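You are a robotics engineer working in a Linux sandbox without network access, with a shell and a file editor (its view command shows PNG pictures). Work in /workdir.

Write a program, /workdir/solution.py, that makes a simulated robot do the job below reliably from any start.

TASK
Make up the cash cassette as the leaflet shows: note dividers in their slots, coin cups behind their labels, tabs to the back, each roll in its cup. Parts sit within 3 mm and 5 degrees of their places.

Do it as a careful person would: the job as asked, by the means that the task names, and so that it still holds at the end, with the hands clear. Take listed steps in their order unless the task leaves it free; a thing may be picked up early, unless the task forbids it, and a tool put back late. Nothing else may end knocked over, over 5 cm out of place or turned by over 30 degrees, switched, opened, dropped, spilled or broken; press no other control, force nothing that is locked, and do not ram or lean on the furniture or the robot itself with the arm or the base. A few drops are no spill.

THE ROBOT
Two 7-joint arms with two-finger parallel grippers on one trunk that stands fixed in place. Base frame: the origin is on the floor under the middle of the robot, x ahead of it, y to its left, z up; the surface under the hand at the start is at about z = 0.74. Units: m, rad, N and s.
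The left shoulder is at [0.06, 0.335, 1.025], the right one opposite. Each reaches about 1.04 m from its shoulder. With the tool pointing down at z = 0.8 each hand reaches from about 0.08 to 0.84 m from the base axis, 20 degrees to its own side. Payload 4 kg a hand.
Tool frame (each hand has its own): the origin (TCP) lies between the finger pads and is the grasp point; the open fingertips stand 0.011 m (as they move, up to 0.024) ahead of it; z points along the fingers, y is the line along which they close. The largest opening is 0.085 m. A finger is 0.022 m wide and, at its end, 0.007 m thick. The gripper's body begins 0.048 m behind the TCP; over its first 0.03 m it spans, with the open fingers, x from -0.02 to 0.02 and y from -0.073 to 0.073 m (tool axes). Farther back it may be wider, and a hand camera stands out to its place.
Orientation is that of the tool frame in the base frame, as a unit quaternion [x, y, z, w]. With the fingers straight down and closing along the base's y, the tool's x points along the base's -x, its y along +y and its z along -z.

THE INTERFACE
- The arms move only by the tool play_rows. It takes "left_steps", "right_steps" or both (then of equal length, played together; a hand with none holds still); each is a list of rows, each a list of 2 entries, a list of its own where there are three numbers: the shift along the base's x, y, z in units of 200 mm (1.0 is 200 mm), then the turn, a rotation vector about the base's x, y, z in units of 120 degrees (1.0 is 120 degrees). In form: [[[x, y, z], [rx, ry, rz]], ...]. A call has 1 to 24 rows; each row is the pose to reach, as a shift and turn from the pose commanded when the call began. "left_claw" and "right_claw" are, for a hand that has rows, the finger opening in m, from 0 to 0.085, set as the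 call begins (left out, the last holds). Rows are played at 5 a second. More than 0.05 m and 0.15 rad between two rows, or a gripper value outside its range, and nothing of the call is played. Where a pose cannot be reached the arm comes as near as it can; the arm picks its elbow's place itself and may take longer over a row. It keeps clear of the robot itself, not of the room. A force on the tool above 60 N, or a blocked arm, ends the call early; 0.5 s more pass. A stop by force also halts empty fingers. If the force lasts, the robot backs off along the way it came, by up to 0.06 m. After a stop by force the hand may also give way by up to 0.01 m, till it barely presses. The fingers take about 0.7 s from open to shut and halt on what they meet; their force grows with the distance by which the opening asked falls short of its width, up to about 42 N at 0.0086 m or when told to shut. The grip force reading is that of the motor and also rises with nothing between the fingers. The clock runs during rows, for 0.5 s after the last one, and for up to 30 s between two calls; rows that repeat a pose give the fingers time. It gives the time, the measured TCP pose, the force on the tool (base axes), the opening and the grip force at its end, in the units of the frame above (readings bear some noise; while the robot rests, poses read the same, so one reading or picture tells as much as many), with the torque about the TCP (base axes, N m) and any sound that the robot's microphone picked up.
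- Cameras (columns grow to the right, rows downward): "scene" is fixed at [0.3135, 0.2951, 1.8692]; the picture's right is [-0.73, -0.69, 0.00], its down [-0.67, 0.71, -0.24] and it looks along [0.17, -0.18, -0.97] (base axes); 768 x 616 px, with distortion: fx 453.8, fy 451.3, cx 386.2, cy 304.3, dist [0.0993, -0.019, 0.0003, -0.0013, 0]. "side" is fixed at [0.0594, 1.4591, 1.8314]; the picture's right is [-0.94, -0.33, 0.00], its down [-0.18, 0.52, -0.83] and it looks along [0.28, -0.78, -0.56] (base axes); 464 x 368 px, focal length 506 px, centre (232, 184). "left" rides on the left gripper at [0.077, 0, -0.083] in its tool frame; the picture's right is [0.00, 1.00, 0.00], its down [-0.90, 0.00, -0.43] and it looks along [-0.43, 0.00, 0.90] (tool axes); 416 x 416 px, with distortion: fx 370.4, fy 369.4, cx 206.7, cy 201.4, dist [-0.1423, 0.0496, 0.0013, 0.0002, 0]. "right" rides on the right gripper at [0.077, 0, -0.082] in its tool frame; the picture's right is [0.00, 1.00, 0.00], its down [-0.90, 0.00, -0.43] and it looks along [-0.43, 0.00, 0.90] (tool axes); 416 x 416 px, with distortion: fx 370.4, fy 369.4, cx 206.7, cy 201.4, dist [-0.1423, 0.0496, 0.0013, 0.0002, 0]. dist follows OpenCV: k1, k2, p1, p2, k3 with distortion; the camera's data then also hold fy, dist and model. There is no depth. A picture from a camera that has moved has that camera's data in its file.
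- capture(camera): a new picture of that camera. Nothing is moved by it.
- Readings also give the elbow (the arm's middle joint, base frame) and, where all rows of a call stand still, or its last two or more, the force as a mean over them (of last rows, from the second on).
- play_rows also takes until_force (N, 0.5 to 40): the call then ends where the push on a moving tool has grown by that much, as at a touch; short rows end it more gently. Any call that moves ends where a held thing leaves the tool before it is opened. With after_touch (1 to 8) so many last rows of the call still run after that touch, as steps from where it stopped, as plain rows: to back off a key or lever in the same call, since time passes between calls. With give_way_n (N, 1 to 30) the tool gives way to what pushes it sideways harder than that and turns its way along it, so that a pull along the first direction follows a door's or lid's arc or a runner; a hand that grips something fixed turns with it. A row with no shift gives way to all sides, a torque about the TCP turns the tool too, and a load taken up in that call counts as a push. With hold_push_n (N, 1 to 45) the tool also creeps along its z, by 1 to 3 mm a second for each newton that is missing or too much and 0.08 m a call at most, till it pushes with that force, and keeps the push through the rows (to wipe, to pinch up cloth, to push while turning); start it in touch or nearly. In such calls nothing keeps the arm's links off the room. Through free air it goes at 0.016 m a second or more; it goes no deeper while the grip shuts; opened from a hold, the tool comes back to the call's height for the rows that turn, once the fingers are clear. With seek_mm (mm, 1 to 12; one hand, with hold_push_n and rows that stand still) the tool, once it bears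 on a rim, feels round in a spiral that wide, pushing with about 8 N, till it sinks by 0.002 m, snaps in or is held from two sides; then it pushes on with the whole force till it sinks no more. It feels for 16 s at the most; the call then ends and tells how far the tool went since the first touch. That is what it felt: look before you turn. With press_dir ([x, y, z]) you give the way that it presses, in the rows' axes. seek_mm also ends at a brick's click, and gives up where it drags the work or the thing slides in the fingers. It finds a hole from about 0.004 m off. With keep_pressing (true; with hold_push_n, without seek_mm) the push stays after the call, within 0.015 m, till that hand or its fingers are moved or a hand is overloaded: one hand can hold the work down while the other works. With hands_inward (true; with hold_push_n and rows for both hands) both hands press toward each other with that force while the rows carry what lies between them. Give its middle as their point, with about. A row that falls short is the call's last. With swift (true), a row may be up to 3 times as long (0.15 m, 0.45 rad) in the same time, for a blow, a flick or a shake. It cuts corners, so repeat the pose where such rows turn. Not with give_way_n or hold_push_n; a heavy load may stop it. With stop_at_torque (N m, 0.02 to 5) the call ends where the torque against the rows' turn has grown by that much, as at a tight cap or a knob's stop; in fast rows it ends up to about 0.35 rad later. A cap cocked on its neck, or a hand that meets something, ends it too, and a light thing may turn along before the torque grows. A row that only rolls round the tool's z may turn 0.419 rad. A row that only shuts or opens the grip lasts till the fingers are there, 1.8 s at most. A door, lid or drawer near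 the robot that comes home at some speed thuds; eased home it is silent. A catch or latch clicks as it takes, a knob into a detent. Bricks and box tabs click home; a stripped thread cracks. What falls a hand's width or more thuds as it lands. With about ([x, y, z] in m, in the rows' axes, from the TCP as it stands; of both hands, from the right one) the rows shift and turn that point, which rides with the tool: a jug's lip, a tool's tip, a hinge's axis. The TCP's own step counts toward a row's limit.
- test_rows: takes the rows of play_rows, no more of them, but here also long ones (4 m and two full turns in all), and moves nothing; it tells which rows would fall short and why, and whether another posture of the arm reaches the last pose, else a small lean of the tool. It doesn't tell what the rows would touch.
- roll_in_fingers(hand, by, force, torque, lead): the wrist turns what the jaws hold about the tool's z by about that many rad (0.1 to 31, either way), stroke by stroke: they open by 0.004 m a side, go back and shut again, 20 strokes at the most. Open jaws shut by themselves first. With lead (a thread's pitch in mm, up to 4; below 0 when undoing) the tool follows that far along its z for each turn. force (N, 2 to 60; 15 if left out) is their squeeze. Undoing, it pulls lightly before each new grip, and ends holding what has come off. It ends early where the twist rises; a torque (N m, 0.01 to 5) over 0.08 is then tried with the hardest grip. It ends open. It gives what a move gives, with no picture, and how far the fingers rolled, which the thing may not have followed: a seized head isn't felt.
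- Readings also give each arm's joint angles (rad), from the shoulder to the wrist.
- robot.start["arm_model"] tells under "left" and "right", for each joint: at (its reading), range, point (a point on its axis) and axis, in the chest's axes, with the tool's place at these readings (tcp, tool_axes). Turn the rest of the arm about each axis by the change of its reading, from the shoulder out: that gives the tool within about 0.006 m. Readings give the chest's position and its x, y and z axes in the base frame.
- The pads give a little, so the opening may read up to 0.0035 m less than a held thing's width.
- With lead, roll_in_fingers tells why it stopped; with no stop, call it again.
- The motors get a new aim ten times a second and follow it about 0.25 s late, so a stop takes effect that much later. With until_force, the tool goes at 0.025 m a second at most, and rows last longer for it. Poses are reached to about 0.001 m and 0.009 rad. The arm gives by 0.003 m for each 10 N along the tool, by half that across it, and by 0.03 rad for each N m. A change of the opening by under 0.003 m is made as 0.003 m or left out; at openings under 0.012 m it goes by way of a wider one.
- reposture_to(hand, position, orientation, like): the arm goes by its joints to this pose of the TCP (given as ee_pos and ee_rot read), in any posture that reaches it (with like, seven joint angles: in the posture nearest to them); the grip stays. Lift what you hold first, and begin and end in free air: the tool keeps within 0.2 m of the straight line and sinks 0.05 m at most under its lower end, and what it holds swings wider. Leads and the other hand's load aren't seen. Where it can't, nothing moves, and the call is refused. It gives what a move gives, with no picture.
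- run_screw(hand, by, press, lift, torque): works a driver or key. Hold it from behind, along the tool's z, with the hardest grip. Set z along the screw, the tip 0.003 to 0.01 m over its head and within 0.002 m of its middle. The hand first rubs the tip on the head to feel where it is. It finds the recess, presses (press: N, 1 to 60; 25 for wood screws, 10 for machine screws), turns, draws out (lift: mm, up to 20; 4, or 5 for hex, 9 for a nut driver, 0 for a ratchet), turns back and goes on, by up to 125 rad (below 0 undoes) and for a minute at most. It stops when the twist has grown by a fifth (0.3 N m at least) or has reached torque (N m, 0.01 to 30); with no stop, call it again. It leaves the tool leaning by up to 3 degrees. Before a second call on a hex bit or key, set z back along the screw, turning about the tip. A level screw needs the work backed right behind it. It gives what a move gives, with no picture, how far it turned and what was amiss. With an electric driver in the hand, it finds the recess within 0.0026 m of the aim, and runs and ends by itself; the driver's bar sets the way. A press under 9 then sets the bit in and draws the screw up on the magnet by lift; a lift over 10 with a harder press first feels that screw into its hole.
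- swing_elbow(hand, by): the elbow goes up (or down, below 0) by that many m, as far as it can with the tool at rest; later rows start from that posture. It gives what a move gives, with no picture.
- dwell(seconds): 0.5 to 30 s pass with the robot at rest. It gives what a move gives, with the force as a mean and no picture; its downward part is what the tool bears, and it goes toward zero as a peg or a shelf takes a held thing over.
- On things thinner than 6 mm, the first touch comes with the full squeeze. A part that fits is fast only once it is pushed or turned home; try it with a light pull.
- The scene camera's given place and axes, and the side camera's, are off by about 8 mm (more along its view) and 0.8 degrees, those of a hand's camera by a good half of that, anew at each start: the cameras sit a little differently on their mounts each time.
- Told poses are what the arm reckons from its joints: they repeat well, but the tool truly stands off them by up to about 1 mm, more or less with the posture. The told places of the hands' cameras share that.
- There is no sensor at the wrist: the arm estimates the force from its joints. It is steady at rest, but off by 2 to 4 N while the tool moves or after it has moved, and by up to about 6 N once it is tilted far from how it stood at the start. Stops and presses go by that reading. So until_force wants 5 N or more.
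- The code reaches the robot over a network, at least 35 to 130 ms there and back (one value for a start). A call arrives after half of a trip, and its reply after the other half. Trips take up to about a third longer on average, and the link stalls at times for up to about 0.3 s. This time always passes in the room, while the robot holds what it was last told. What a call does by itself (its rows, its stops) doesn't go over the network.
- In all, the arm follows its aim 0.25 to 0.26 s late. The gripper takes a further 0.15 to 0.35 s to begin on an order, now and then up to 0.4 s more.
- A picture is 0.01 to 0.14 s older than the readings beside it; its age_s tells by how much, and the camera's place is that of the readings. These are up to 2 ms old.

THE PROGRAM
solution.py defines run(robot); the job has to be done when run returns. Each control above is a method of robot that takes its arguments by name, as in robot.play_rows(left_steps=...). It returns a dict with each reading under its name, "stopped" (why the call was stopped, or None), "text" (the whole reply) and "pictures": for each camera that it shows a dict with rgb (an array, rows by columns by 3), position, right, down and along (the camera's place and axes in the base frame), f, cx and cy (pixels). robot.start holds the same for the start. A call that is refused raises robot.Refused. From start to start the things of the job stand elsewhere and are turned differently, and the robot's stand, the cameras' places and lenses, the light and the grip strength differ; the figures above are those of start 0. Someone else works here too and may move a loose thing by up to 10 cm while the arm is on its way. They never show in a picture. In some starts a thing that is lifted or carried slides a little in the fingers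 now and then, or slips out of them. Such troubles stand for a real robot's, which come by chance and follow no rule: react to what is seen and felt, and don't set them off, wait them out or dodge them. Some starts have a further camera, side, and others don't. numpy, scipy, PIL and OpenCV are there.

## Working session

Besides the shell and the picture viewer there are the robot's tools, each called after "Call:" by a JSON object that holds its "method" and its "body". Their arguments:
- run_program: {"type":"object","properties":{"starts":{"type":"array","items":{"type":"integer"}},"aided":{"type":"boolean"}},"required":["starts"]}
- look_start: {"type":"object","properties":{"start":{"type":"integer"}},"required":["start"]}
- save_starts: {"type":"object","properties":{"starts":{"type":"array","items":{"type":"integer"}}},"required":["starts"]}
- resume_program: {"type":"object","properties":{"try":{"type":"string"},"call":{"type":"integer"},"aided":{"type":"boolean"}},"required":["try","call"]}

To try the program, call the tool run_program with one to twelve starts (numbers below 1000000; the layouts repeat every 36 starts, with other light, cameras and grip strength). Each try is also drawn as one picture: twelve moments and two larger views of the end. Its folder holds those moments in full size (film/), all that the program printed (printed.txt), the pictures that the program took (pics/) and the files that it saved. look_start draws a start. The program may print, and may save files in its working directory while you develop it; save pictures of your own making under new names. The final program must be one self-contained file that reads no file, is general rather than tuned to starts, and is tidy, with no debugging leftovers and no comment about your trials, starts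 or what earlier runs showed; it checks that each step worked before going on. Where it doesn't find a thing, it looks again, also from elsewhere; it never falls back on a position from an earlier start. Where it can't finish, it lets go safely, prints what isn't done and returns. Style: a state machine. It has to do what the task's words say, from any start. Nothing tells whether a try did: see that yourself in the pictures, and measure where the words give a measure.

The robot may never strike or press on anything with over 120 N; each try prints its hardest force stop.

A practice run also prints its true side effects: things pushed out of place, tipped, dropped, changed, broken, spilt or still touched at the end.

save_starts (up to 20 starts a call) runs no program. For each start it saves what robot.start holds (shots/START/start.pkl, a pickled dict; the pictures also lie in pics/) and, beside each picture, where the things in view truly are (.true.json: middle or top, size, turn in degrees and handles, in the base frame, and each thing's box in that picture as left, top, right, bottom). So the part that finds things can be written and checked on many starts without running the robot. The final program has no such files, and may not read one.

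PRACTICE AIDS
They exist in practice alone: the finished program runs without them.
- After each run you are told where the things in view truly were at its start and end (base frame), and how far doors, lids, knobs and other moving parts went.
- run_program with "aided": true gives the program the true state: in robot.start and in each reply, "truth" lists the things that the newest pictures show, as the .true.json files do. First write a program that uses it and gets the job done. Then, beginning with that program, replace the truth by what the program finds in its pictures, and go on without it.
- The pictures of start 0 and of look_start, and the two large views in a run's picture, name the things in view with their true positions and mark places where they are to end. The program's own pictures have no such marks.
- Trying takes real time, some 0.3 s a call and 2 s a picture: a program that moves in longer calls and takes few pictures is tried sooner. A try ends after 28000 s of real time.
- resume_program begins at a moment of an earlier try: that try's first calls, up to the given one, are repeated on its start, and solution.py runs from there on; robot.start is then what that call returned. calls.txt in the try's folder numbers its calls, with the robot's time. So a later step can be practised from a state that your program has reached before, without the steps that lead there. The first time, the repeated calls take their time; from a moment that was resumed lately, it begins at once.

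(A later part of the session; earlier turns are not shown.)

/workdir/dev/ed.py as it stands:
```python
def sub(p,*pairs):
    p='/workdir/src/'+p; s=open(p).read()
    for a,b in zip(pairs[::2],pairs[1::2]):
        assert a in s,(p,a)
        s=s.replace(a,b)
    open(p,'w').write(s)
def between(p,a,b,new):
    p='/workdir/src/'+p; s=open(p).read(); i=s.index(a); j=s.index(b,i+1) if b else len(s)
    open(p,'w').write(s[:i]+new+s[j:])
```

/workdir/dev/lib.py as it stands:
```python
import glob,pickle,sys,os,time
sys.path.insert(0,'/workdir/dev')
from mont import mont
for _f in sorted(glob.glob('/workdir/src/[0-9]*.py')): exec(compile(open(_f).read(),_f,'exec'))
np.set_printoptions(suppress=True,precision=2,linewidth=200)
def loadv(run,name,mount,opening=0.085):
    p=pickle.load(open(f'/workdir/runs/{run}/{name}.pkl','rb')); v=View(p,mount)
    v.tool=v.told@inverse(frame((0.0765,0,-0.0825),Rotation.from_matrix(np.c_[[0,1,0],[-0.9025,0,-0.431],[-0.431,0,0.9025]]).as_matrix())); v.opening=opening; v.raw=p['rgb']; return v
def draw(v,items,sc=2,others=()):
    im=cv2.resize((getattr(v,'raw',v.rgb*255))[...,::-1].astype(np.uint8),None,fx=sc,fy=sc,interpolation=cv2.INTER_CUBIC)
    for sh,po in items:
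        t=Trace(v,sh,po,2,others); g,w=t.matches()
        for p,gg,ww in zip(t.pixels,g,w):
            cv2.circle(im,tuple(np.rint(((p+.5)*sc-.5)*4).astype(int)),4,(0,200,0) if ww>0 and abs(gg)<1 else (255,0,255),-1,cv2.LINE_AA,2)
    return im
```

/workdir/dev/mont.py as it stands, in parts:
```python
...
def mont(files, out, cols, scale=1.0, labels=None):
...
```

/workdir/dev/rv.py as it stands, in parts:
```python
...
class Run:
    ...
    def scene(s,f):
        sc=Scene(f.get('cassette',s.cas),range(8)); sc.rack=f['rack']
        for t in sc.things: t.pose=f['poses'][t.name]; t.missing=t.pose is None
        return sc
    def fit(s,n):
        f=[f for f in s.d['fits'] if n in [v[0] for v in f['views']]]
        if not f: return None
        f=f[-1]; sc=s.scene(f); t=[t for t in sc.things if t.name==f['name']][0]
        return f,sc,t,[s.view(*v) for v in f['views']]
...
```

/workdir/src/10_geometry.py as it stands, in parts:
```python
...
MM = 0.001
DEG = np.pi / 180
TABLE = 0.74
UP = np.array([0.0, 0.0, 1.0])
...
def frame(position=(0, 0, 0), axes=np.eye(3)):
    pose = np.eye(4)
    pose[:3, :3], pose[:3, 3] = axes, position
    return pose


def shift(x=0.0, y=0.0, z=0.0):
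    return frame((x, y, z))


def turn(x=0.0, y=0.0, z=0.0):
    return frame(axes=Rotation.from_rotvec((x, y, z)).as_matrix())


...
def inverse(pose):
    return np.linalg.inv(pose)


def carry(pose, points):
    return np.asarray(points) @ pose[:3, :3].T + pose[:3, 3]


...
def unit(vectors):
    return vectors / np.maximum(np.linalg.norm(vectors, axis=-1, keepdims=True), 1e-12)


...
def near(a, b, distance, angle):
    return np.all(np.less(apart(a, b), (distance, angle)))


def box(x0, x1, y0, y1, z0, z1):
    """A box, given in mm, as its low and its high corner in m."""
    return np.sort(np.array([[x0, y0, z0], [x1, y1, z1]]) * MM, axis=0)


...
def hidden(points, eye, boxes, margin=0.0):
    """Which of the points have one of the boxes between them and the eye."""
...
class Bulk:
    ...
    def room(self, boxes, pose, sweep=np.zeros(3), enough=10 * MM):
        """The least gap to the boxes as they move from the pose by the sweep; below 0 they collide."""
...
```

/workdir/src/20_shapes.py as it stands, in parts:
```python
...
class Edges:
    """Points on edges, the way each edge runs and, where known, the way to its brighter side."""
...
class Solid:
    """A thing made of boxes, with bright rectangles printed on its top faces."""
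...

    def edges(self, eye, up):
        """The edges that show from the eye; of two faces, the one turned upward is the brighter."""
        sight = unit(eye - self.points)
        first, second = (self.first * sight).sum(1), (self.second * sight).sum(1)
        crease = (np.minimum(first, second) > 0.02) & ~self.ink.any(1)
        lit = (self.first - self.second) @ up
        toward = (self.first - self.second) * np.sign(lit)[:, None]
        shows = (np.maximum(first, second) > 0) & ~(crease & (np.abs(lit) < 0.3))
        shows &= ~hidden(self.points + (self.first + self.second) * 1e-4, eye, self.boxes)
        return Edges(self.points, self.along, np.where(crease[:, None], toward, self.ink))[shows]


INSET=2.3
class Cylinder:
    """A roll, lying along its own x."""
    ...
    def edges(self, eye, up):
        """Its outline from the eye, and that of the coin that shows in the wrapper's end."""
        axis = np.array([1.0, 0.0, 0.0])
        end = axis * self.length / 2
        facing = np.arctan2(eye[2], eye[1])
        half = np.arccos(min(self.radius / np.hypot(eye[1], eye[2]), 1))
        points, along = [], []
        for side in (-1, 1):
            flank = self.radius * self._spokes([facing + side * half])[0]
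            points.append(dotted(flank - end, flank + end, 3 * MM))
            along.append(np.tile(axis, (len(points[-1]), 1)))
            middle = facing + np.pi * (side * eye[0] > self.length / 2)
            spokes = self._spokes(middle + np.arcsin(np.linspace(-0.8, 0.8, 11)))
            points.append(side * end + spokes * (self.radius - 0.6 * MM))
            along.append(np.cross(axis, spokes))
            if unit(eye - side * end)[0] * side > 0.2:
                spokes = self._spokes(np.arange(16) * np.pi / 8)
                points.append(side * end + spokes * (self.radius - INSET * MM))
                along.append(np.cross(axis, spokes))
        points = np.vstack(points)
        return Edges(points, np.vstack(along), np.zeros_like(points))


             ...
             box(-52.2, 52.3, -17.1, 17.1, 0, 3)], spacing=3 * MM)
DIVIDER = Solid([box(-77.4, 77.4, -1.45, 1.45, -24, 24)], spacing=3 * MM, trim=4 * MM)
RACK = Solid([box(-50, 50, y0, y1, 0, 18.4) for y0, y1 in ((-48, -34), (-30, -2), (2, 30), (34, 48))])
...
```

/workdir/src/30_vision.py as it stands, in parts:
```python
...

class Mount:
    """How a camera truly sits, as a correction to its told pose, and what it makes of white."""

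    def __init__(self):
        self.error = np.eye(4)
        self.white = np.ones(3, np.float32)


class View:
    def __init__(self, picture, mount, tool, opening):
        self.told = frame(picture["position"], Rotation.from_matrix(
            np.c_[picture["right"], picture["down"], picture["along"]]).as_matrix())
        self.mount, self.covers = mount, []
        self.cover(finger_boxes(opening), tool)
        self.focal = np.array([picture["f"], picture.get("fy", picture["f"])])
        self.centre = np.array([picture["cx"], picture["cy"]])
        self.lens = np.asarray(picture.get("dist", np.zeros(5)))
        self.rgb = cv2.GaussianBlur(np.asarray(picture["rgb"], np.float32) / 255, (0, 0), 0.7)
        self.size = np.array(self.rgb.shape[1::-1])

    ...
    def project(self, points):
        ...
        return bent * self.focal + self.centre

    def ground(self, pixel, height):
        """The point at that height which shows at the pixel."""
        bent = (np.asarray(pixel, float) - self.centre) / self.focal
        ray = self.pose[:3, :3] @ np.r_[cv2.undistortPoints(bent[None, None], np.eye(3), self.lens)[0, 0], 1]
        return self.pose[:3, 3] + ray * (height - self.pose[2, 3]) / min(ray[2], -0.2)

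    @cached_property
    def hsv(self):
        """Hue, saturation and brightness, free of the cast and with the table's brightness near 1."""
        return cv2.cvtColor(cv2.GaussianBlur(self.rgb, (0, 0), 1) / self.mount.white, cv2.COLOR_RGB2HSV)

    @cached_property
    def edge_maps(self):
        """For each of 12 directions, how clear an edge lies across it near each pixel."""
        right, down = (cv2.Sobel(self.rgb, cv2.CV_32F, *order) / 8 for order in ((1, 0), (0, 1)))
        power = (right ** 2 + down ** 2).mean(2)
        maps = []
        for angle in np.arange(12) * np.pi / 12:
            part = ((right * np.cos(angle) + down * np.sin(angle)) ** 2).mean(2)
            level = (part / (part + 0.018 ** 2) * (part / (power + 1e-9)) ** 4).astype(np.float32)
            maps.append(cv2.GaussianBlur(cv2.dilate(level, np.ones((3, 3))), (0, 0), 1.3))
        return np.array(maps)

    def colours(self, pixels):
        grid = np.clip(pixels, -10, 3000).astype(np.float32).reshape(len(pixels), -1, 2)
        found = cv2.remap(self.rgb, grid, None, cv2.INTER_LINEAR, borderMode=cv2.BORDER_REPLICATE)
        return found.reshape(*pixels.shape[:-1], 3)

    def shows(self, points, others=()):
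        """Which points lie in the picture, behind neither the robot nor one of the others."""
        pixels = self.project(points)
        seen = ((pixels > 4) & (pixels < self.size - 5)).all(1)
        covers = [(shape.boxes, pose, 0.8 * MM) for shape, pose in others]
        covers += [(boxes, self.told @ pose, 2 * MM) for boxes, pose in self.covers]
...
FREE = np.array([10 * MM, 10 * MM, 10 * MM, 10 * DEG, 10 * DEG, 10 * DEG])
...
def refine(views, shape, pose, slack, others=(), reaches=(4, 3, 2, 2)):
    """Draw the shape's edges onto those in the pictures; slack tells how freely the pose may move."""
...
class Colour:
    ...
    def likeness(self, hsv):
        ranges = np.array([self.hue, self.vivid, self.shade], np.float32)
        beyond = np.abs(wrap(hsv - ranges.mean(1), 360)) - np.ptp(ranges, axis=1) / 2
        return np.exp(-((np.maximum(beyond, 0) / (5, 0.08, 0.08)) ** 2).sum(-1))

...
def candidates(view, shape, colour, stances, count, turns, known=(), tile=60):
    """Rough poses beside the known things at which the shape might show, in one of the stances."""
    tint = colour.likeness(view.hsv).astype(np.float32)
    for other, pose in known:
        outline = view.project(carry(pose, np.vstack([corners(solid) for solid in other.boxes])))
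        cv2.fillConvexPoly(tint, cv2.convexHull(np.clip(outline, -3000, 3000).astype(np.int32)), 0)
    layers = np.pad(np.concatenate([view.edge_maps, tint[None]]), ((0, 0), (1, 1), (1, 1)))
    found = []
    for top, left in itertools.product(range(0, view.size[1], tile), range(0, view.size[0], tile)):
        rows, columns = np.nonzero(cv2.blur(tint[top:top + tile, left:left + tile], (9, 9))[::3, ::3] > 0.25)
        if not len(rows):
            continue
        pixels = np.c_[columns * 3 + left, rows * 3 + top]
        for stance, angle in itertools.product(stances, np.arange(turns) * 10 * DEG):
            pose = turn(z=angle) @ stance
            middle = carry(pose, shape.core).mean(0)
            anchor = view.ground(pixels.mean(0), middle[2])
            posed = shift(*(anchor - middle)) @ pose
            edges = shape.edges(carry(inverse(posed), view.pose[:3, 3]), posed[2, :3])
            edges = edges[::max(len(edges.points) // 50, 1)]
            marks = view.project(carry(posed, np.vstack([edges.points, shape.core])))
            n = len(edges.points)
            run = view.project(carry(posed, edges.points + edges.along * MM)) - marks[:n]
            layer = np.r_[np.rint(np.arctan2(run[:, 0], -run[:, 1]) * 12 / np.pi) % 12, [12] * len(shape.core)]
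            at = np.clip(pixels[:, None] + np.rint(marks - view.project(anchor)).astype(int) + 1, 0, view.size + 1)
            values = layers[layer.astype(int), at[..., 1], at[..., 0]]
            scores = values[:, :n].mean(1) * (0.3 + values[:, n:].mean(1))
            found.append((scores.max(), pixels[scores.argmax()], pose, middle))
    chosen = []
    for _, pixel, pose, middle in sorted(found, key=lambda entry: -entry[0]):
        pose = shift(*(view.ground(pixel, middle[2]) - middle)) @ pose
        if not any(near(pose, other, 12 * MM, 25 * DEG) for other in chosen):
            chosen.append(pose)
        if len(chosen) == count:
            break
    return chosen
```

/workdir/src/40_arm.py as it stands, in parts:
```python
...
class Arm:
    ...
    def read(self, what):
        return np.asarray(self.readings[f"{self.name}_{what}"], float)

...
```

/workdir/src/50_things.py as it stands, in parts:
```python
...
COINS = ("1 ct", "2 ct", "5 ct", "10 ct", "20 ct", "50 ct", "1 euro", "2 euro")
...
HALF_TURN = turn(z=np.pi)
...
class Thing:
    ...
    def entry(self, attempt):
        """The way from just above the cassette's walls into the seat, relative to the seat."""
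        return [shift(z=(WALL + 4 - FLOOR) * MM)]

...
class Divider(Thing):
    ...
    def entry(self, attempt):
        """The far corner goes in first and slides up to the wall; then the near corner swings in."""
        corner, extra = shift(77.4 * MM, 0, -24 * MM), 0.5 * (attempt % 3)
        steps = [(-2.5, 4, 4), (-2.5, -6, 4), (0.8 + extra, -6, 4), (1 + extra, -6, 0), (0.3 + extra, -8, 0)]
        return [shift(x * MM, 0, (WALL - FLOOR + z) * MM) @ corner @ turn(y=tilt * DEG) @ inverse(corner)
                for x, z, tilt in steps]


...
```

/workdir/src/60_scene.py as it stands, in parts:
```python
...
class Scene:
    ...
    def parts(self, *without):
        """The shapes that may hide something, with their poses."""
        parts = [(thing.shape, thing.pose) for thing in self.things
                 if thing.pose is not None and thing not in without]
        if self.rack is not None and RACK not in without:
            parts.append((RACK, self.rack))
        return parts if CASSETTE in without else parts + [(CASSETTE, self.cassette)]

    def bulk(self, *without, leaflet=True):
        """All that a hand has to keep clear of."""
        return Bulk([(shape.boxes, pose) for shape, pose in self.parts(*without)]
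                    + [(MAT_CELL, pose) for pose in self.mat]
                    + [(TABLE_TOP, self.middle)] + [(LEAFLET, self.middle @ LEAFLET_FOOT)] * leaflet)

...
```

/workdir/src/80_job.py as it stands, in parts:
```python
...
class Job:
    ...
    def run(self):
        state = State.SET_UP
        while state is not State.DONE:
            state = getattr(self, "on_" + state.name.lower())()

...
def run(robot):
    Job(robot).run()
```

View /workdir/view/a.png

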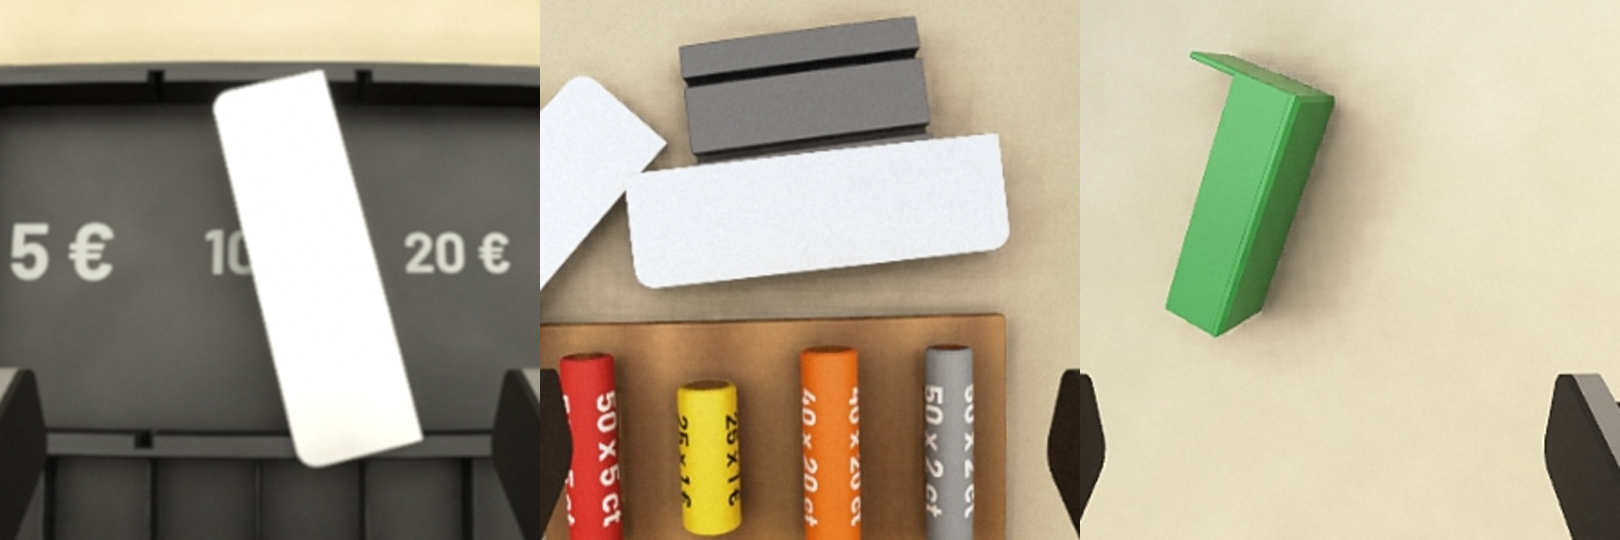

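```bash
cd /workdir && cp -r src /tmp/src_009 && cat > dev/t.py <<'E'
from ed import *
sub('20_shapes.py','''INSET=2.3
class Cylinder:''','''class Plate(Solid):
    """An upright sheet whose upper corners are rounded."""

    def __init__(self, solid, radius):
        super().__init__([solid], spacing=3 * MM, trim=0.0)
        hubs = np.clip(self.points, solid[0] + (radius, 0, 0), solid[1] - (radius, 0, radius))
        out = unit(self.points - hubs)
        bent = np.abs(out[:, 0] * out[:, 2]) > 0
        self.points[bent] = (hubs + out * radius)[bent]
        for normals in (self.first, self.second):
            rim = bent & (normals[:, 1] == 0)
            normals[rim] = out[rim]
        self.along[bent] = np.cross(self.first, self.second)[bent]


class Cylinder:''','self.radius - INSET * MM','self.radius - 2.3 * MM',
'DIVIDER = Solid([box(-77.4, 77.4, -1.45, 1.45, -24, 24)], spacing=3 * MM, trim=4 * MM)','DIVIDER = Plate(box(-77.4, 77.4, -1.45, 1.45, -24, 24), 6.5 * MM)')
sub('30_vision.py','''    def colours(self, pixels):''','''    @cached_property
    def segments(self):
        """The ends, in pixels, of the straight edges in the picture."""
        detector = cv2.createLineSegmentDetector(cv2.LSD_REFINE_STD, 1.0, 0.6, 1.0)
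        found = [detector.detect((layer * 255).astype(np.uint8))[0] for layer in (self.rgb.max(2), self.rgb.min(2))]
        ends = np.vstack([np.zeros((0, 1, 4))] + [lines for lines in found if lines is not None]).reshape(-1, 2, 2)
        return ends[np.linalg.norm(ends[:, 0] - ends[:, 1], axis=1) > 24]

    def look_up(self, layers, layer, pixels):
        """The values at the pixels; outside the picture, 0."""
        at = np.rint(pixels).astype(int)
        within = np.clip(at, 0, self.size - 1)
        return layers[layer, within[..., 1], within[..., 0]] * (at == within).all(-1)

    def edginess(self, points, along):
        """How clear an edge the picture has at each of the points, running that way."""
        pixels = self.project(points)
        return self.look_up(self.edge_maps, direction_of(self.project(points + along * MM) - pixels), pixels)

    def colours(self, pixels):''',
'''class Mount:''','''def direction_of(run):
    """Which of the 12 directions of the edge maps lies across an edge that runs this way."""
    return np.rint(np.arctan2(run[..., 0], -run[..., 1]) * 12 / np.pi).astype(int) % 12


class Mount:''',
'''    layers = np.pad(np.concatenate([view.edge_maps, tint[None]]), ((0, 0), (1, 1), (1, 1)))
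''','''    layers = np.concatenate([view.edge_maps, tint[None]])
''',
'''            layer = np.r_[np.rint(np.arctan2(run[:, 0], -run[:, 1]) * 12 / np.pi) % 12, [12] * len(shape.core)]
            at = np.clip(pixels[:, None] + np.rint(marks - view.project(anchor)).astype(int) + 1, 0, view.size + 1)
            values = layers[layer.astype(int), at[..., 1], at[..., 0]]
''','''            values = view.look_up(layers, np.r_[direction_of(run), [12] * len(shape.core)],
                                  pixels[:, None] + marks - view.project(anchor))
''')
between('30_vision.py','''    chosen = []
    for _, pixel''',None,'''    return distinct((shift(*(view.ground(pixel, middle[2]) - middle)) @ pose
                     for _, pixel, pose, middle in sorted(found, key=lambda entry: -entry[0])), count, 12 * MM, 25 * DEG)


def lines_in_space(views, tints, longest, count=60):
    """Straight edges with the tint beside them on which the views agree, as frames whose x runs along them."""
    heights, steps = TABLE + np.arange(-2, 125, 1.5)[:, None] * MM, np.linspace(0.05, 0.95, 7)[:, None]
    found = []
    for view, tint in zip(views, tints):
        for start, end in view.segments:
            pixels, aside = start + steps * (end - start), unit(end - start)[::-1] * (3, -3)
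            if max(view.look_up(tint, 0, pixels + side).mean() for side in (aside, -aside)) < 0.3:
                continue
            starts, ends = np.broadcast_arrays(view.ground(start, heights)[:, None], view.ground(end, heights))
            fits = np.linalg.norm(ends - starts, axis=2) < longest + 6 * MM
            starts, runs = starts[fits][:, None], (ends - starts)[fits][:, None]
            if not fits.any():
                continue
            scores = np.prod([other.edginess(starts + steps * runs, unit(runs)).mean(1) + 0.1
                              for other in views if other is not view], 0)
            best = scores.argmax()
            way, length = unit(runs[best, 0]), np.linalg.norm(runs[best])
            way *= np.sign(way[0] + way[1] * 0.6)
            side = unit(np.cross(UP, way))
            found.append((scores[best] * np.sqrt(length), length,
                          frame(starts[best, 0] + runs[best, 0] / 2, np.c_[way, side, np.cross(way, side)])))
    found.sort(key=lambda entry: -entry[0])
    kept = distinct((line for _, _, line in found), count, 5 * MM, 4 * DEG)
    return [(line, length) for _, length, line in found if any(line is other for other in kept)]


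def tumbled_poses(views, shape, colour, ridges, count):
    """Rough poses of a shape that may lie any way up: one of its long ridges is laid on each line and rolled."""
    tints = [colour.likeness(view.hsv)[None] for view in views]
    longest, found = np.ptp(shape.bounds[:, 0]), []
    for (line, length), roll in itertools.product(lines_in_space(views, tints, longest), np.arange(0, 360, 7.5)):
        play = max(longest - length, 0) / 2
        slides = np.outer(np.linspace(-play, play, int(play / 0.002) + 1), line[:3, 0])[:, None]
        for ridge in ridges:
            pose = line @ turn(x=roll * DEG) @ inverse(ridge)
            if carry(pose, shape.core)[:, 2].min() < TABLE - 4 * MM:
                continue
            edginess = likeness = 0
            for view, tint in zip(views, tints):
                edges = shape.edges(carry(inverse(pose), view.pose[:3, 3]), pose[2, :3], 4)
                edginess += view.edginess(carry(pose, edges.points) + slides, edges.along @ pose[:3, :3].T).mean(1)
                likeness += view.look_up(tint, 0, view.project(carry(pose, shape.core) + slides)).mean(1)
            scores = edginess * (1 + likeness)
            found.append((scores.max(), frame(slides[scores.argmax(), 0]) @ pose))
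    return distinct((pose for _, pose in sorted(found, key=lambda entry: -entry[0])), count, 8 * MM, 14 * DEG)
''')
sub('10_geometry.py','''def box(x0''','''def distinct(poses, count, distance, angle):
    """The first so many of the poses that aren't near an earlier one."""
    chosen = []
    for pose in poses:
        if len(chosen) == count:
            break
        if not any(near(pose, other, distance, angle) for other in chosen):
            chosen.append(pose)
    return chosen


def box(x0''')
between('20_shapes.py','''    def edges(self, eye, up):
        """The edges that''','''

class Plate''','''    def edges(self, eye, up, every=1):
        """The edges that show from the eye; of two faces, the one turned upward is the brighter."""
        sight = unit(eye - self.points)
        first, second = (self.first * sight).sum(1), (self.second * sight).sum(1)
        crease = (np.minimum(first, second) > 0.02) & ~self.ink.any(1)
        lit = (self.first - self.second) @ up
        toward = (self.first - self.second) * np.sign(lit)[:, None]
        shows = np.flatnonzero((np.maximum(first, second) > 0) & ~(crease & (np.abs(lit) < 0.3)))[::every]
        shows = shows[~hidden((self.points + (self.first + self.second) * 1e-4)[shows], eye, self.boxes)]
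        return Edges(self.points, self.along, np.where(crease[:, None], toward, self.ink))[shows]
''')
sub('20_shapes.py','def edges(self, eye, up):','def edges(self, eye, up, every=1):','np.zeros_like(points))','np.zeros_like(points))[::every]')
E
cd dev && python3 t.py && cat > fs.py <<'E'
from rv import *
NM=dict(zip(COINS,['one cent','two cent','five cent','ten cent','twenty cent','fifty cent','one euro','two euro']))
def case(R,d):
    sc=R.scene(d); sc.mat=d['mat']; t=[t for t in sc.things if t.name==d['name']][0]
    return sc,t,[R.view(n) for n in d['views']]
def err(t,d,pose):
    c=carry(pose,t.shape.bounds.mean(0))
    return min([np.linalg.norm(c-x['centre'])/MM for x in d['truth']] or [-1])
E
cat > t2.py <<'E'
from fs import *
ims=[];L=[]
for s in map(int,sys.argv[2:]):
    R=Run('009_start%d'%s)
    for d in R.d['drops']:
        sc,t,V=case(R,d); t0=time.process_time()
        if isinstance(t,Divider): ridges=[shift(z=24*MM)]; riv=lambda p:[p,p@turn(x=np.pi)]
        elif isinstance(t,Roll): ridges=[shift(z=t.shape.radius)]; riv=lambda p:[p]
        else: ridges=[shift(0,y*MM,z*MM)@h for y in (-19.5,19.5) for z in (1,30) for h in (np.eye(4),HALF_TURN)]; riv=lambda p:[p]
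        P=tumbled_poses(V,t.shape,t.colour,ridges,12); t1=time.process_time()
        F=[t.fit(V,riv(p),FREE*.4,sc.parts(t)) for p in P]; B=sc.bulk(t,leaflet=False)
        o=sorted(range(len(F)),key=lambda i:-F[i].quality*(.5+np.mean([t.tint(v,F[i].pose) for v in V]))*(B.room(t.shape.boxes,F[i].pose)>-7*MM)*(F[i].share>.5))
        print(s,t.name[:11],'%.0f+%.0fs'%(t1-t0,time.process_time()-t1),*['| #%d q%.2f t%.2f s%.1f r%.0f e%.0f'%(i,F[i].quality,np.mean([t.tint(v,F[i].pose) for v in V]),F[i].share,B.room(t.shape.boxes,F[i].pose)/MM,err(t,d,F[i].pose)) for i in [o[0]]+[j for j in o if np.linalg.norm((F[j].pose-F[o[0]].pose)[:3,3])>.003][:1]],flush=True)
        ims.append(draw(V[0],[(t.shape,F[o[0]].pose)],1)); L.append('%d %s'%(s,d['name'][:9]))
mont(ims,'/workdir/view/%s.png'%sys.argv[1],6,.7,L)
E
export OMP_NUM_THREADS=1; (timeout 560 python3 t2.py a 6 8 11 16 3 12 > /tmp/a.txt 2>&1 &  timeout 560 python3 t2.py b 0 5 14 > /tmp/b.txt 2>&1; wait); cat /tmp/a.txt /tmp/b.txt
```

```text
6 right note  7+3s | #0 q0.91 t0.99 s1.0 r-0 e1 | #7 q0.70 t0.99 s1.0 r1 e6
6 middle note 7+3s | #7 q0.93 t0.89 s1.0 r-2 e1 | #10 q0.73 t0.91 s0.8 r-3 e4
6 left note d 7+3s | #8 q0.84 t0.99 s0.9 r-4 e1 | #5 q0.77 t1.00 s1.0 r-2 e9
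8 right note  7+2s | #0 q0.86 t0.97 s1.0 r-1 e1 | #4 q0.76 t0.82 s1.0 r-4 e10
8 middle note 6+2s | #2 q0.78 t0.93 s1.0 r-1 e2 | #1 q0.77 t0.93 s1.0 r-0 e2
8 left note d 6+3s | #1 q0.91 t1.00 s1.0 r10 e1 | #6 q0.78 t1.00 s1.0 r10 e7
11 right note  6+3s | #2 q0.99 t1.00 s1.0 r-1 e0 | #9 q0.70 t0.90 s1.0 r-2 e109
11 middle note 6+3s | #7 q0.88 t1.00 s1.0 r-0 e1 | #2 q0.88 t1.00 s1.0 r-1 e1
11 left note d 6+2s | #1 q0.98 t1.00 s1.0 r-2 e1 | #10 q0.95 t1.00 s0.9 r-1 e1
16 right note  6+3s | #3 q0.97 t1.00 s1.0 r-0 e1 | #4 q0.52 t1.00 s0.8 r-17 e9
16 middle note 7+3s | #1 q0.99 t1.00 s1.0 r-1 e2 | #2 q0.91 t1.00 s0.9 r-0 e1
16 left note d 6+2s | #2 q0.94 t1.00 s1.0 r0 e2 | #4 q0.53 t1.00 s0.9 r-11 e10
3 50 ct cup 21+2s | #0 q0.96 t0.98 s1.0 r0 e1 | #6 q0.67 t0.98 s1.0 r-3 e2
3 2 euro cup 30+2s | #9 q0.97 t1.00 s0.9 r-0 e1 | #2 q0.69 t1.00 s0.9 r1 e23
12 5 ct cup 28+2s | #11 q0.81 t1.00 s0.9 r-5 e2 | #3 q0.63 t1.00 s1.0 r-3 e24
12 20 ct cup 30+2s | #10 q0.94 t1.00 s1.0 r-1 e2 | #7 q0.65 t1.00 s1.0 r-5 e3
12 50 ct cup 16+2s | #0 q0.78 t1.00 s1.0 r-1 e2 | #3 q0.65 t1.00 s1.0 r-2 e4
0 1 ct roll 5+1s | #4 q0.90 t0.63 s1.0 r-4 e1
0 2 ct roll 6+1s | #9 q0.82 t0.90 s1.0 r-3 e1 | #6 q0.67 t0.86 s1.0 r-2 e3
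0 5 ct roll 5+1s | #0 q0.88 t0.94 s1.0 r-2 e1 | #3 q0.56 t0.96 s1.0 r0 e17
0 10 ct roll 2+1s | #10 q0.97 t0.93 s1.0 r-5 e1
0 20 ct roll 5+1s | #9 q0.88 t0.82 s1.0 r-3 e1 | #4 q0.59 t0.87 s1.0 r-20 e56
0 1 euro roll 4+1s | #4 q0.62 t0.97 s0.8 r-2 e-1 | #2 q0.62 t0.97 s0.9 r-6 e-1
0 2 euro roll 4+1s | #10 q0.92 t0.98 s1.0 r-4 e-1 | #4 q0.63 t0.96 s0.8 r-3 e-1
5 1 ct roll 4+1s | #5 q0.45 t0.85 s1.0 r1 e95 | #2 q0.43 t0.86 s1.0 r-1 e98
5 2 ct roll 5+1s | #3 q0.86 t0.99 s1.0 r-2 e1 | #10 q0.48 t0.70 s1.0 r10 e77
5 5 ct roll 2+1s | #9 q0.65 t0.37 s0.7 r10 e152 | #0 q0.64 t0.35 s1.0 r10 e148
5 10 ct roll 5+1s | #1 q0.90 t1.00 s1.0 r-1 e1 | #8 q0.51 t0.98 s0.8 r-6 e25
5 20 ct roll 5+1s | #0 q0.52 t0.83 s1.0 r1 e31 | #2 q0.49 t0.89 s1.0 r0 e25
5 1 euro roll 4+1s | #5 q0.88 t0.97 s1.0 r-4 e-1 | #4 q0.64 t0.97 s1.0 r-5 e-1
5 2 euro roll 5+1s | #6 q0.56 t0.89 s1.0 r-4 e-1 | #2 q0.47 t0.94 s0.9 r-6 e-1
14 2 ct roll 5+1s | #0 q0.77 t1.00 s1.0 r-3 e1 | #4 q0.44 t1.00 s1.0 r-5 e166
14 5 ct roll 2+1s | #11 q0.94 t0.75 s1.0 r-5 e1
14 10 ct roll 1+1s | #0 q0.75 t0.97 s1.0 r-3 e1 | #7 q0.69 t0.89 s0.9 r-6 e10
14 20 ct roll 4+1s | #6 q0.86 t1.00 s1.0 r-4 e0 | #9 q0.62 t1.00 s1.0 r-7 e5
14 50 ct roll 1+1s | #3 q0.85 t0.91 s1.0 r-6 e-1 | #6 q0.68 t0.90 s1.0 r-0 e-1
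14 2 euro roll 4+1s | #0 q0.73 t1.00 s1.0 r-3 e-1 | #6 q0.66 t1.00 s1.0 r-2 e-1
```

```bash
cd /workdir/dev && cat > t.py <<'E'
from fs import *
R=Run('009_start5'); ims=[]
for k in (0,2,4):
    d=R.d['drops'][k]; sc,t,V=case(R,d); x=d['truth'][0]
    p=frame(x['centre'])@turn(z=(x['yaw']+90)*DEG)
    f=t.fit(V,[p,p@turn(y=.1),p@turn(y=-.1)],FREE*.4,sc.parts(t)); print(f.quality,err(t,d,f.pose),[refine([v],t.shape,f.pose,FREE*.001).quality for v in V],[t.tint(v,f.pose) for v in V])
    print([ (np.array(y['centre'])/MM) for v in V for y in v.truth if y['name']==x['name']])
    tints=[t.colour.likeness(v.hsv)[None] for v in V]
    Ls=lines_in_space(V,tints,t.shape.length)
    for v in V:
        im=draw(v,[(t.shape,f.pose)],2)
        for l,n in Ls:
            a,b=np.rint(v.project(carry(l,[(-n/2,0,0),(n/2,0,0)]))*2).astype(int); cv2.line(im,tuple(a),tuple(b),(255,255,0),1)
        ims.append(im[166:666,130:730])
mont(ims,'/workdir/view/a.png',3,.8)
E
python3 t.py
```

```text
0.9241071428571429 0.2201034061032018 [np.float64(0.9342105263157895), np.float64(0.9736842105263158), np.float64(0.8289473684210527)] [np.float64(0.8567203335670474), np.float64(0.8415374795204498), np.float64(0.8699949619832185)]
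[array([ 441., -352.,  761.]), array([ 441., -352.,  761.]), array([ 441., -352.,  761.])]
0.8319672131147541 0.6709559934527235 [np.float64(0.7608695652173914), np.float64(0.868421052631579), np.float64(0.881578947368421)] [np.float64(1.0), np.float64(0.9537257740087186), np.float64(1.0)]
[array([ 453., -145.,  788.]), array([ 453., -145.,  788.]), array([ 453., -145.,  788.])]
0.9137055837563451 0.667190046091455 [np.float64(0.7978723404255319), np.float64(0.8076923076923077), np.float64(0.8846153846153846)] [np.float64(0.8594007700147638), np.float64(1.0), np.float64(1.0)]
[array([ 453., -223.,  761.]), array([ 453., -223.,  761.]), array([ 453., -223.,  761.])]
```

View /workdir/view/a.png

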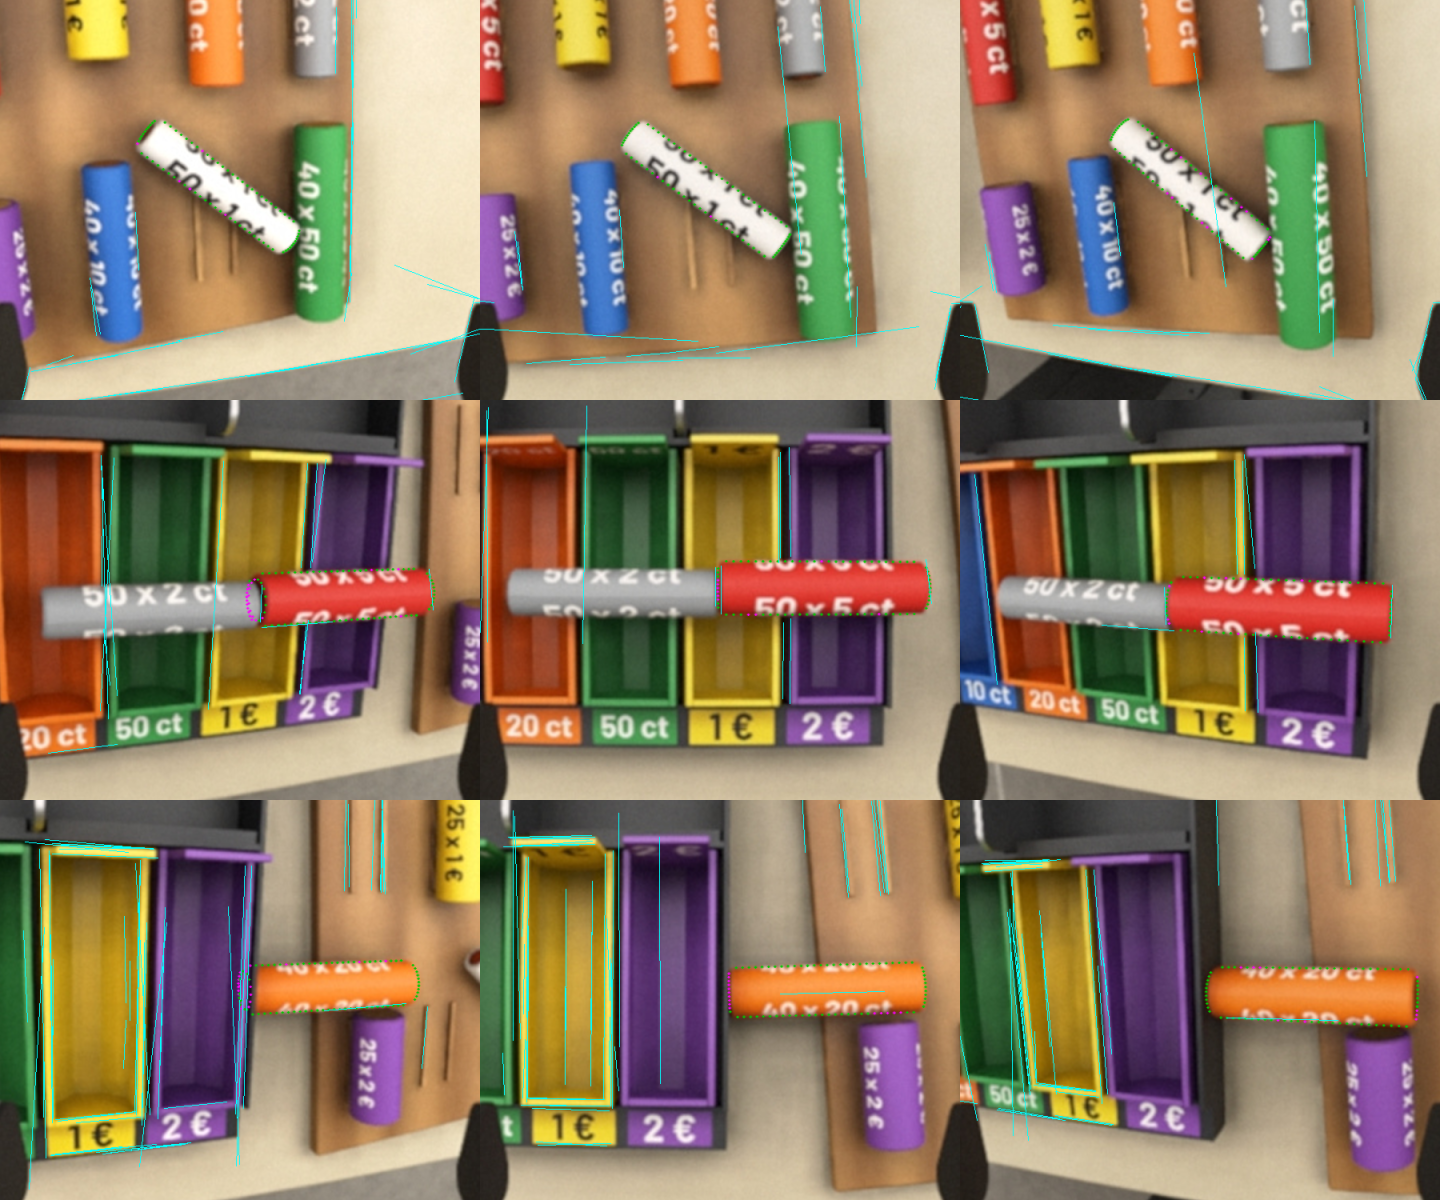

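```bash
cd /workdir/dev && cat > t.py <<'E'
from ed import *
between('30_vision.py','def tumbled_poses',None,'''def laid_on_lines(views, shape, colour, ridges):
    """Guesses, each a pose and shifts of it: one of the shape's long ridges is laid on each line and rolled."""
    longest = np.ptp(shape.bounds[:, 0])
    for line, length in lines_in_space(views, colour, longest):
        play = max(longest - length, 0) / 2
        slides = np.outer(np.linspace(-play, play, int(play / 0.002) + 1), line[:3, 0])
        for roll, ridge in itertools.product(np.arange(0, 360, 9) * DEG, ridges):
            pose = line @ turn(x=roll) @ inverse(ridge)
            if carry(pose, shape.core)[:, 2].min() > TABLE - 4 * MM:
                yield pose, slides


def slid_along_sight(views, shape, colour):
    """Guesses for a roll: where one seems to lie level in a view, it may be nearer or farther, and pitched."""
    for view in views:
        for pose in candidates(view, shape, colour, [shift(z=TABLE + 0.035)], 10, 18):
            sight = unit(view.pose[:3, 3] - pose[:3, 3])
            for pitch in np.arange(-60, 61, 7.5) * DEG:
                pitched = pose @ turn(*unit(np.cross(sight @ pose[:3, :3], (1, 0, 0))) * pitch)
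                yield pitched, np.array([(sight * nearer + pose[:3, 0] * along) * MM for nearer, along
                                         in itertools.product(range(-30, 46, 3), range(-15, 16, 3))])


def best_guesses(views, shape, colour, guesses, count):
    """The distinct poses among the guesses at which outline and colour agree best with all the views."""
    found = []
    for pose, slides in guesses:
        edginess = likeness = 0
        for view in views:
            edges = shape.edges(carry(inverse(pose), view.pose[:3, 3]), pose[2, :3], 3)
            edginess += view.edginess(carry(pose, edges.points) + slides[:, None], edges.along @ pose[:3, :3].T).mean(1)
            likeness += view.look_up(view.tint(colour), 0, view.project(carry(pose, shape.core) + slides[:, None])).mean(1)
        scores = edginess * (1 + likeness)
        found.append((scores.max(), frame(slides[scores.argmax()]) @ pose))
    return distinct((pose for _, pose in sorted(found, key=lambda entry: -entry[0])), count, 8 * MM, 14 * DEG)
''')
sub('30_vision.py','def lines_in_space(views, tints, longest, count=60):','def lines_in_space(views, colour, longest, count=50):','with the tint beside','with the colour beside',
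'    for view, tint in zip(views, tints):\n        for start','    for view in views:\n        for start','view.look_up(tint, 0, pixels + side)','view.look_up(view.tint(colour), 0, pixels + side)',
'self.mount, self.covers = mount, []','self.mount, self.covers, self.tints = mount, [], {}',
'''    @cached_property
    def edge_maps''','''    def tint(self, colour):
        """How like the colour each pixel is, as one layer."""
        if colour not in self.tints:
            self.tints[colour] = colour.likeness(self.hsv).astype(np.float32)[None]
        return self.tints[colour]

    @cached_property
    def edge_maps''','tint = colour.likeness(view.hsv).astype(np.float32)','tint = view.tint(colour)[0].copy()')
s=open('t2.py').read()
s=s.replace("P=tumbled_poses(V,t.shape,t.colour,ridges,12)","P=best_guesses(V,t.shape,t.colour,slid_along_sight(V,t.shape,t.colour) if isinstance(t,Roll) else laid_on_lines(V,t.shape,t.colour,ridges),12)")
s=s.replace("B=sc.bulk","F+=[t.fit(V,riv(f.pose),FREE*.3,sc.parts(t),3) for f in sorted(F,key=lambda f:-f.quality)[:3]]; B=sc.bulk")
open('t2.py','w').write(s)
E
python3 t.py; export OMP_NUM_THREADS=1; (timeout 560 python3 t2.py a 6 8 11 16 3 12 > /tmp/a.txt 2>&1 &  timeout 560 python3 t2.py b 0 5 14 > /tmp/b.txt 2>&1; wait); cut -d'|' -f1,2 /tmp/a.txt /tmp/b.txt | sed 's/ t[01]\.[0-9]* s[01]\..//' | paste - - -
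```

```text
6 right note  7+4s | #12 q0.91 r-0 e1 	6 middle note 6+4s | #1 q0.93 r-2 e1 	6 left note d 7+4s | #12 q0.94 r-4 e1 
8 right note  6+4s | #0 q0.86 r-1 e1 	8 middle note 5+4s | #3 q0.78 r-1 e2 	8 left note d 5+4s | #12 q0.90 r10 e1 
11 right note  5+4s | #4 q0.99 r-0 e0 	11 middle note 5+4s | #7 q0.89 r-0 e1 	11 left note d 5+4s | #1 q0.98 r-2 e1 
16 right note  6+4s | #3 q0.97 r-0 e1 	16 middle note 6+4s | #4 q0.99 r-1 e2 	16 left note d 5+4s | #13 q0.95 r0 e2 
3 50 ct cup 19+3s | #4 q0.96 r0 e1 	3 2 euro cup 23+3s | #0 q0.97 r-0 e1 	12 5 ct cup 25+3s | #13 q0.80 r-6 e2 
12 20 ct cup 22+3s | #10 q0.93 r-1 e2 	12 50 ct cup 14+3s | #12 q0.78 r-1 e2 	0 1 ct roll 4+1s | #12 q0.91 r-0 e1 
0 2 ct roll 6+1s | #0 q0.82 r-1 e1 	0 5 ct roll 4+1s | #2 q0.89 r-1 e1 	0 10 ct roll 3+1s | #12 q0.97 r-1 e1 
0 20 ct roll 4+1s | #14 q0.88 r-3 e1 	0 1 euro roll 3+1s | #0 q0.91 r0 e-1 	0 2 euro roll 3+1s | #0 q0.92 r0 e-1 
5 1 ct roll 5+1s | #12 q0.93 r-1 e0 	5 2 ct roll 5+1s | #13 q0.83 r-1 e1 	5 5 ct roll 3+1s | #0 q0.83 r0 e1 
5 10 ct roll 3+1s | #13 q0.90 r0 e1 	5 20 ct roll 4+1s | #9 q0.91 r-1 e1 	5 1 euro roll 3+1s | #0 q0.88 r-0 e-1 
5 2 euro roll 3+1s | #0 q0.91 r0 e-1 	14 2 ct roll 6+1s | #0 q0.77 r-2 e1 	14 5 ct roll 3+1s | #12 q0.95 r-1 e1 
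14 10 ct roll 3+1s | #12 q0.75 r-4 e1 	14 20 ct roll 4+1s | #14 q0.85 r-1 e1 	14 50 ct roll 4+1s | #0 q0.85 r-2 e-1 
14 2 euro roll 3+1s | #14 q0.75 r-4 e-1 		
```

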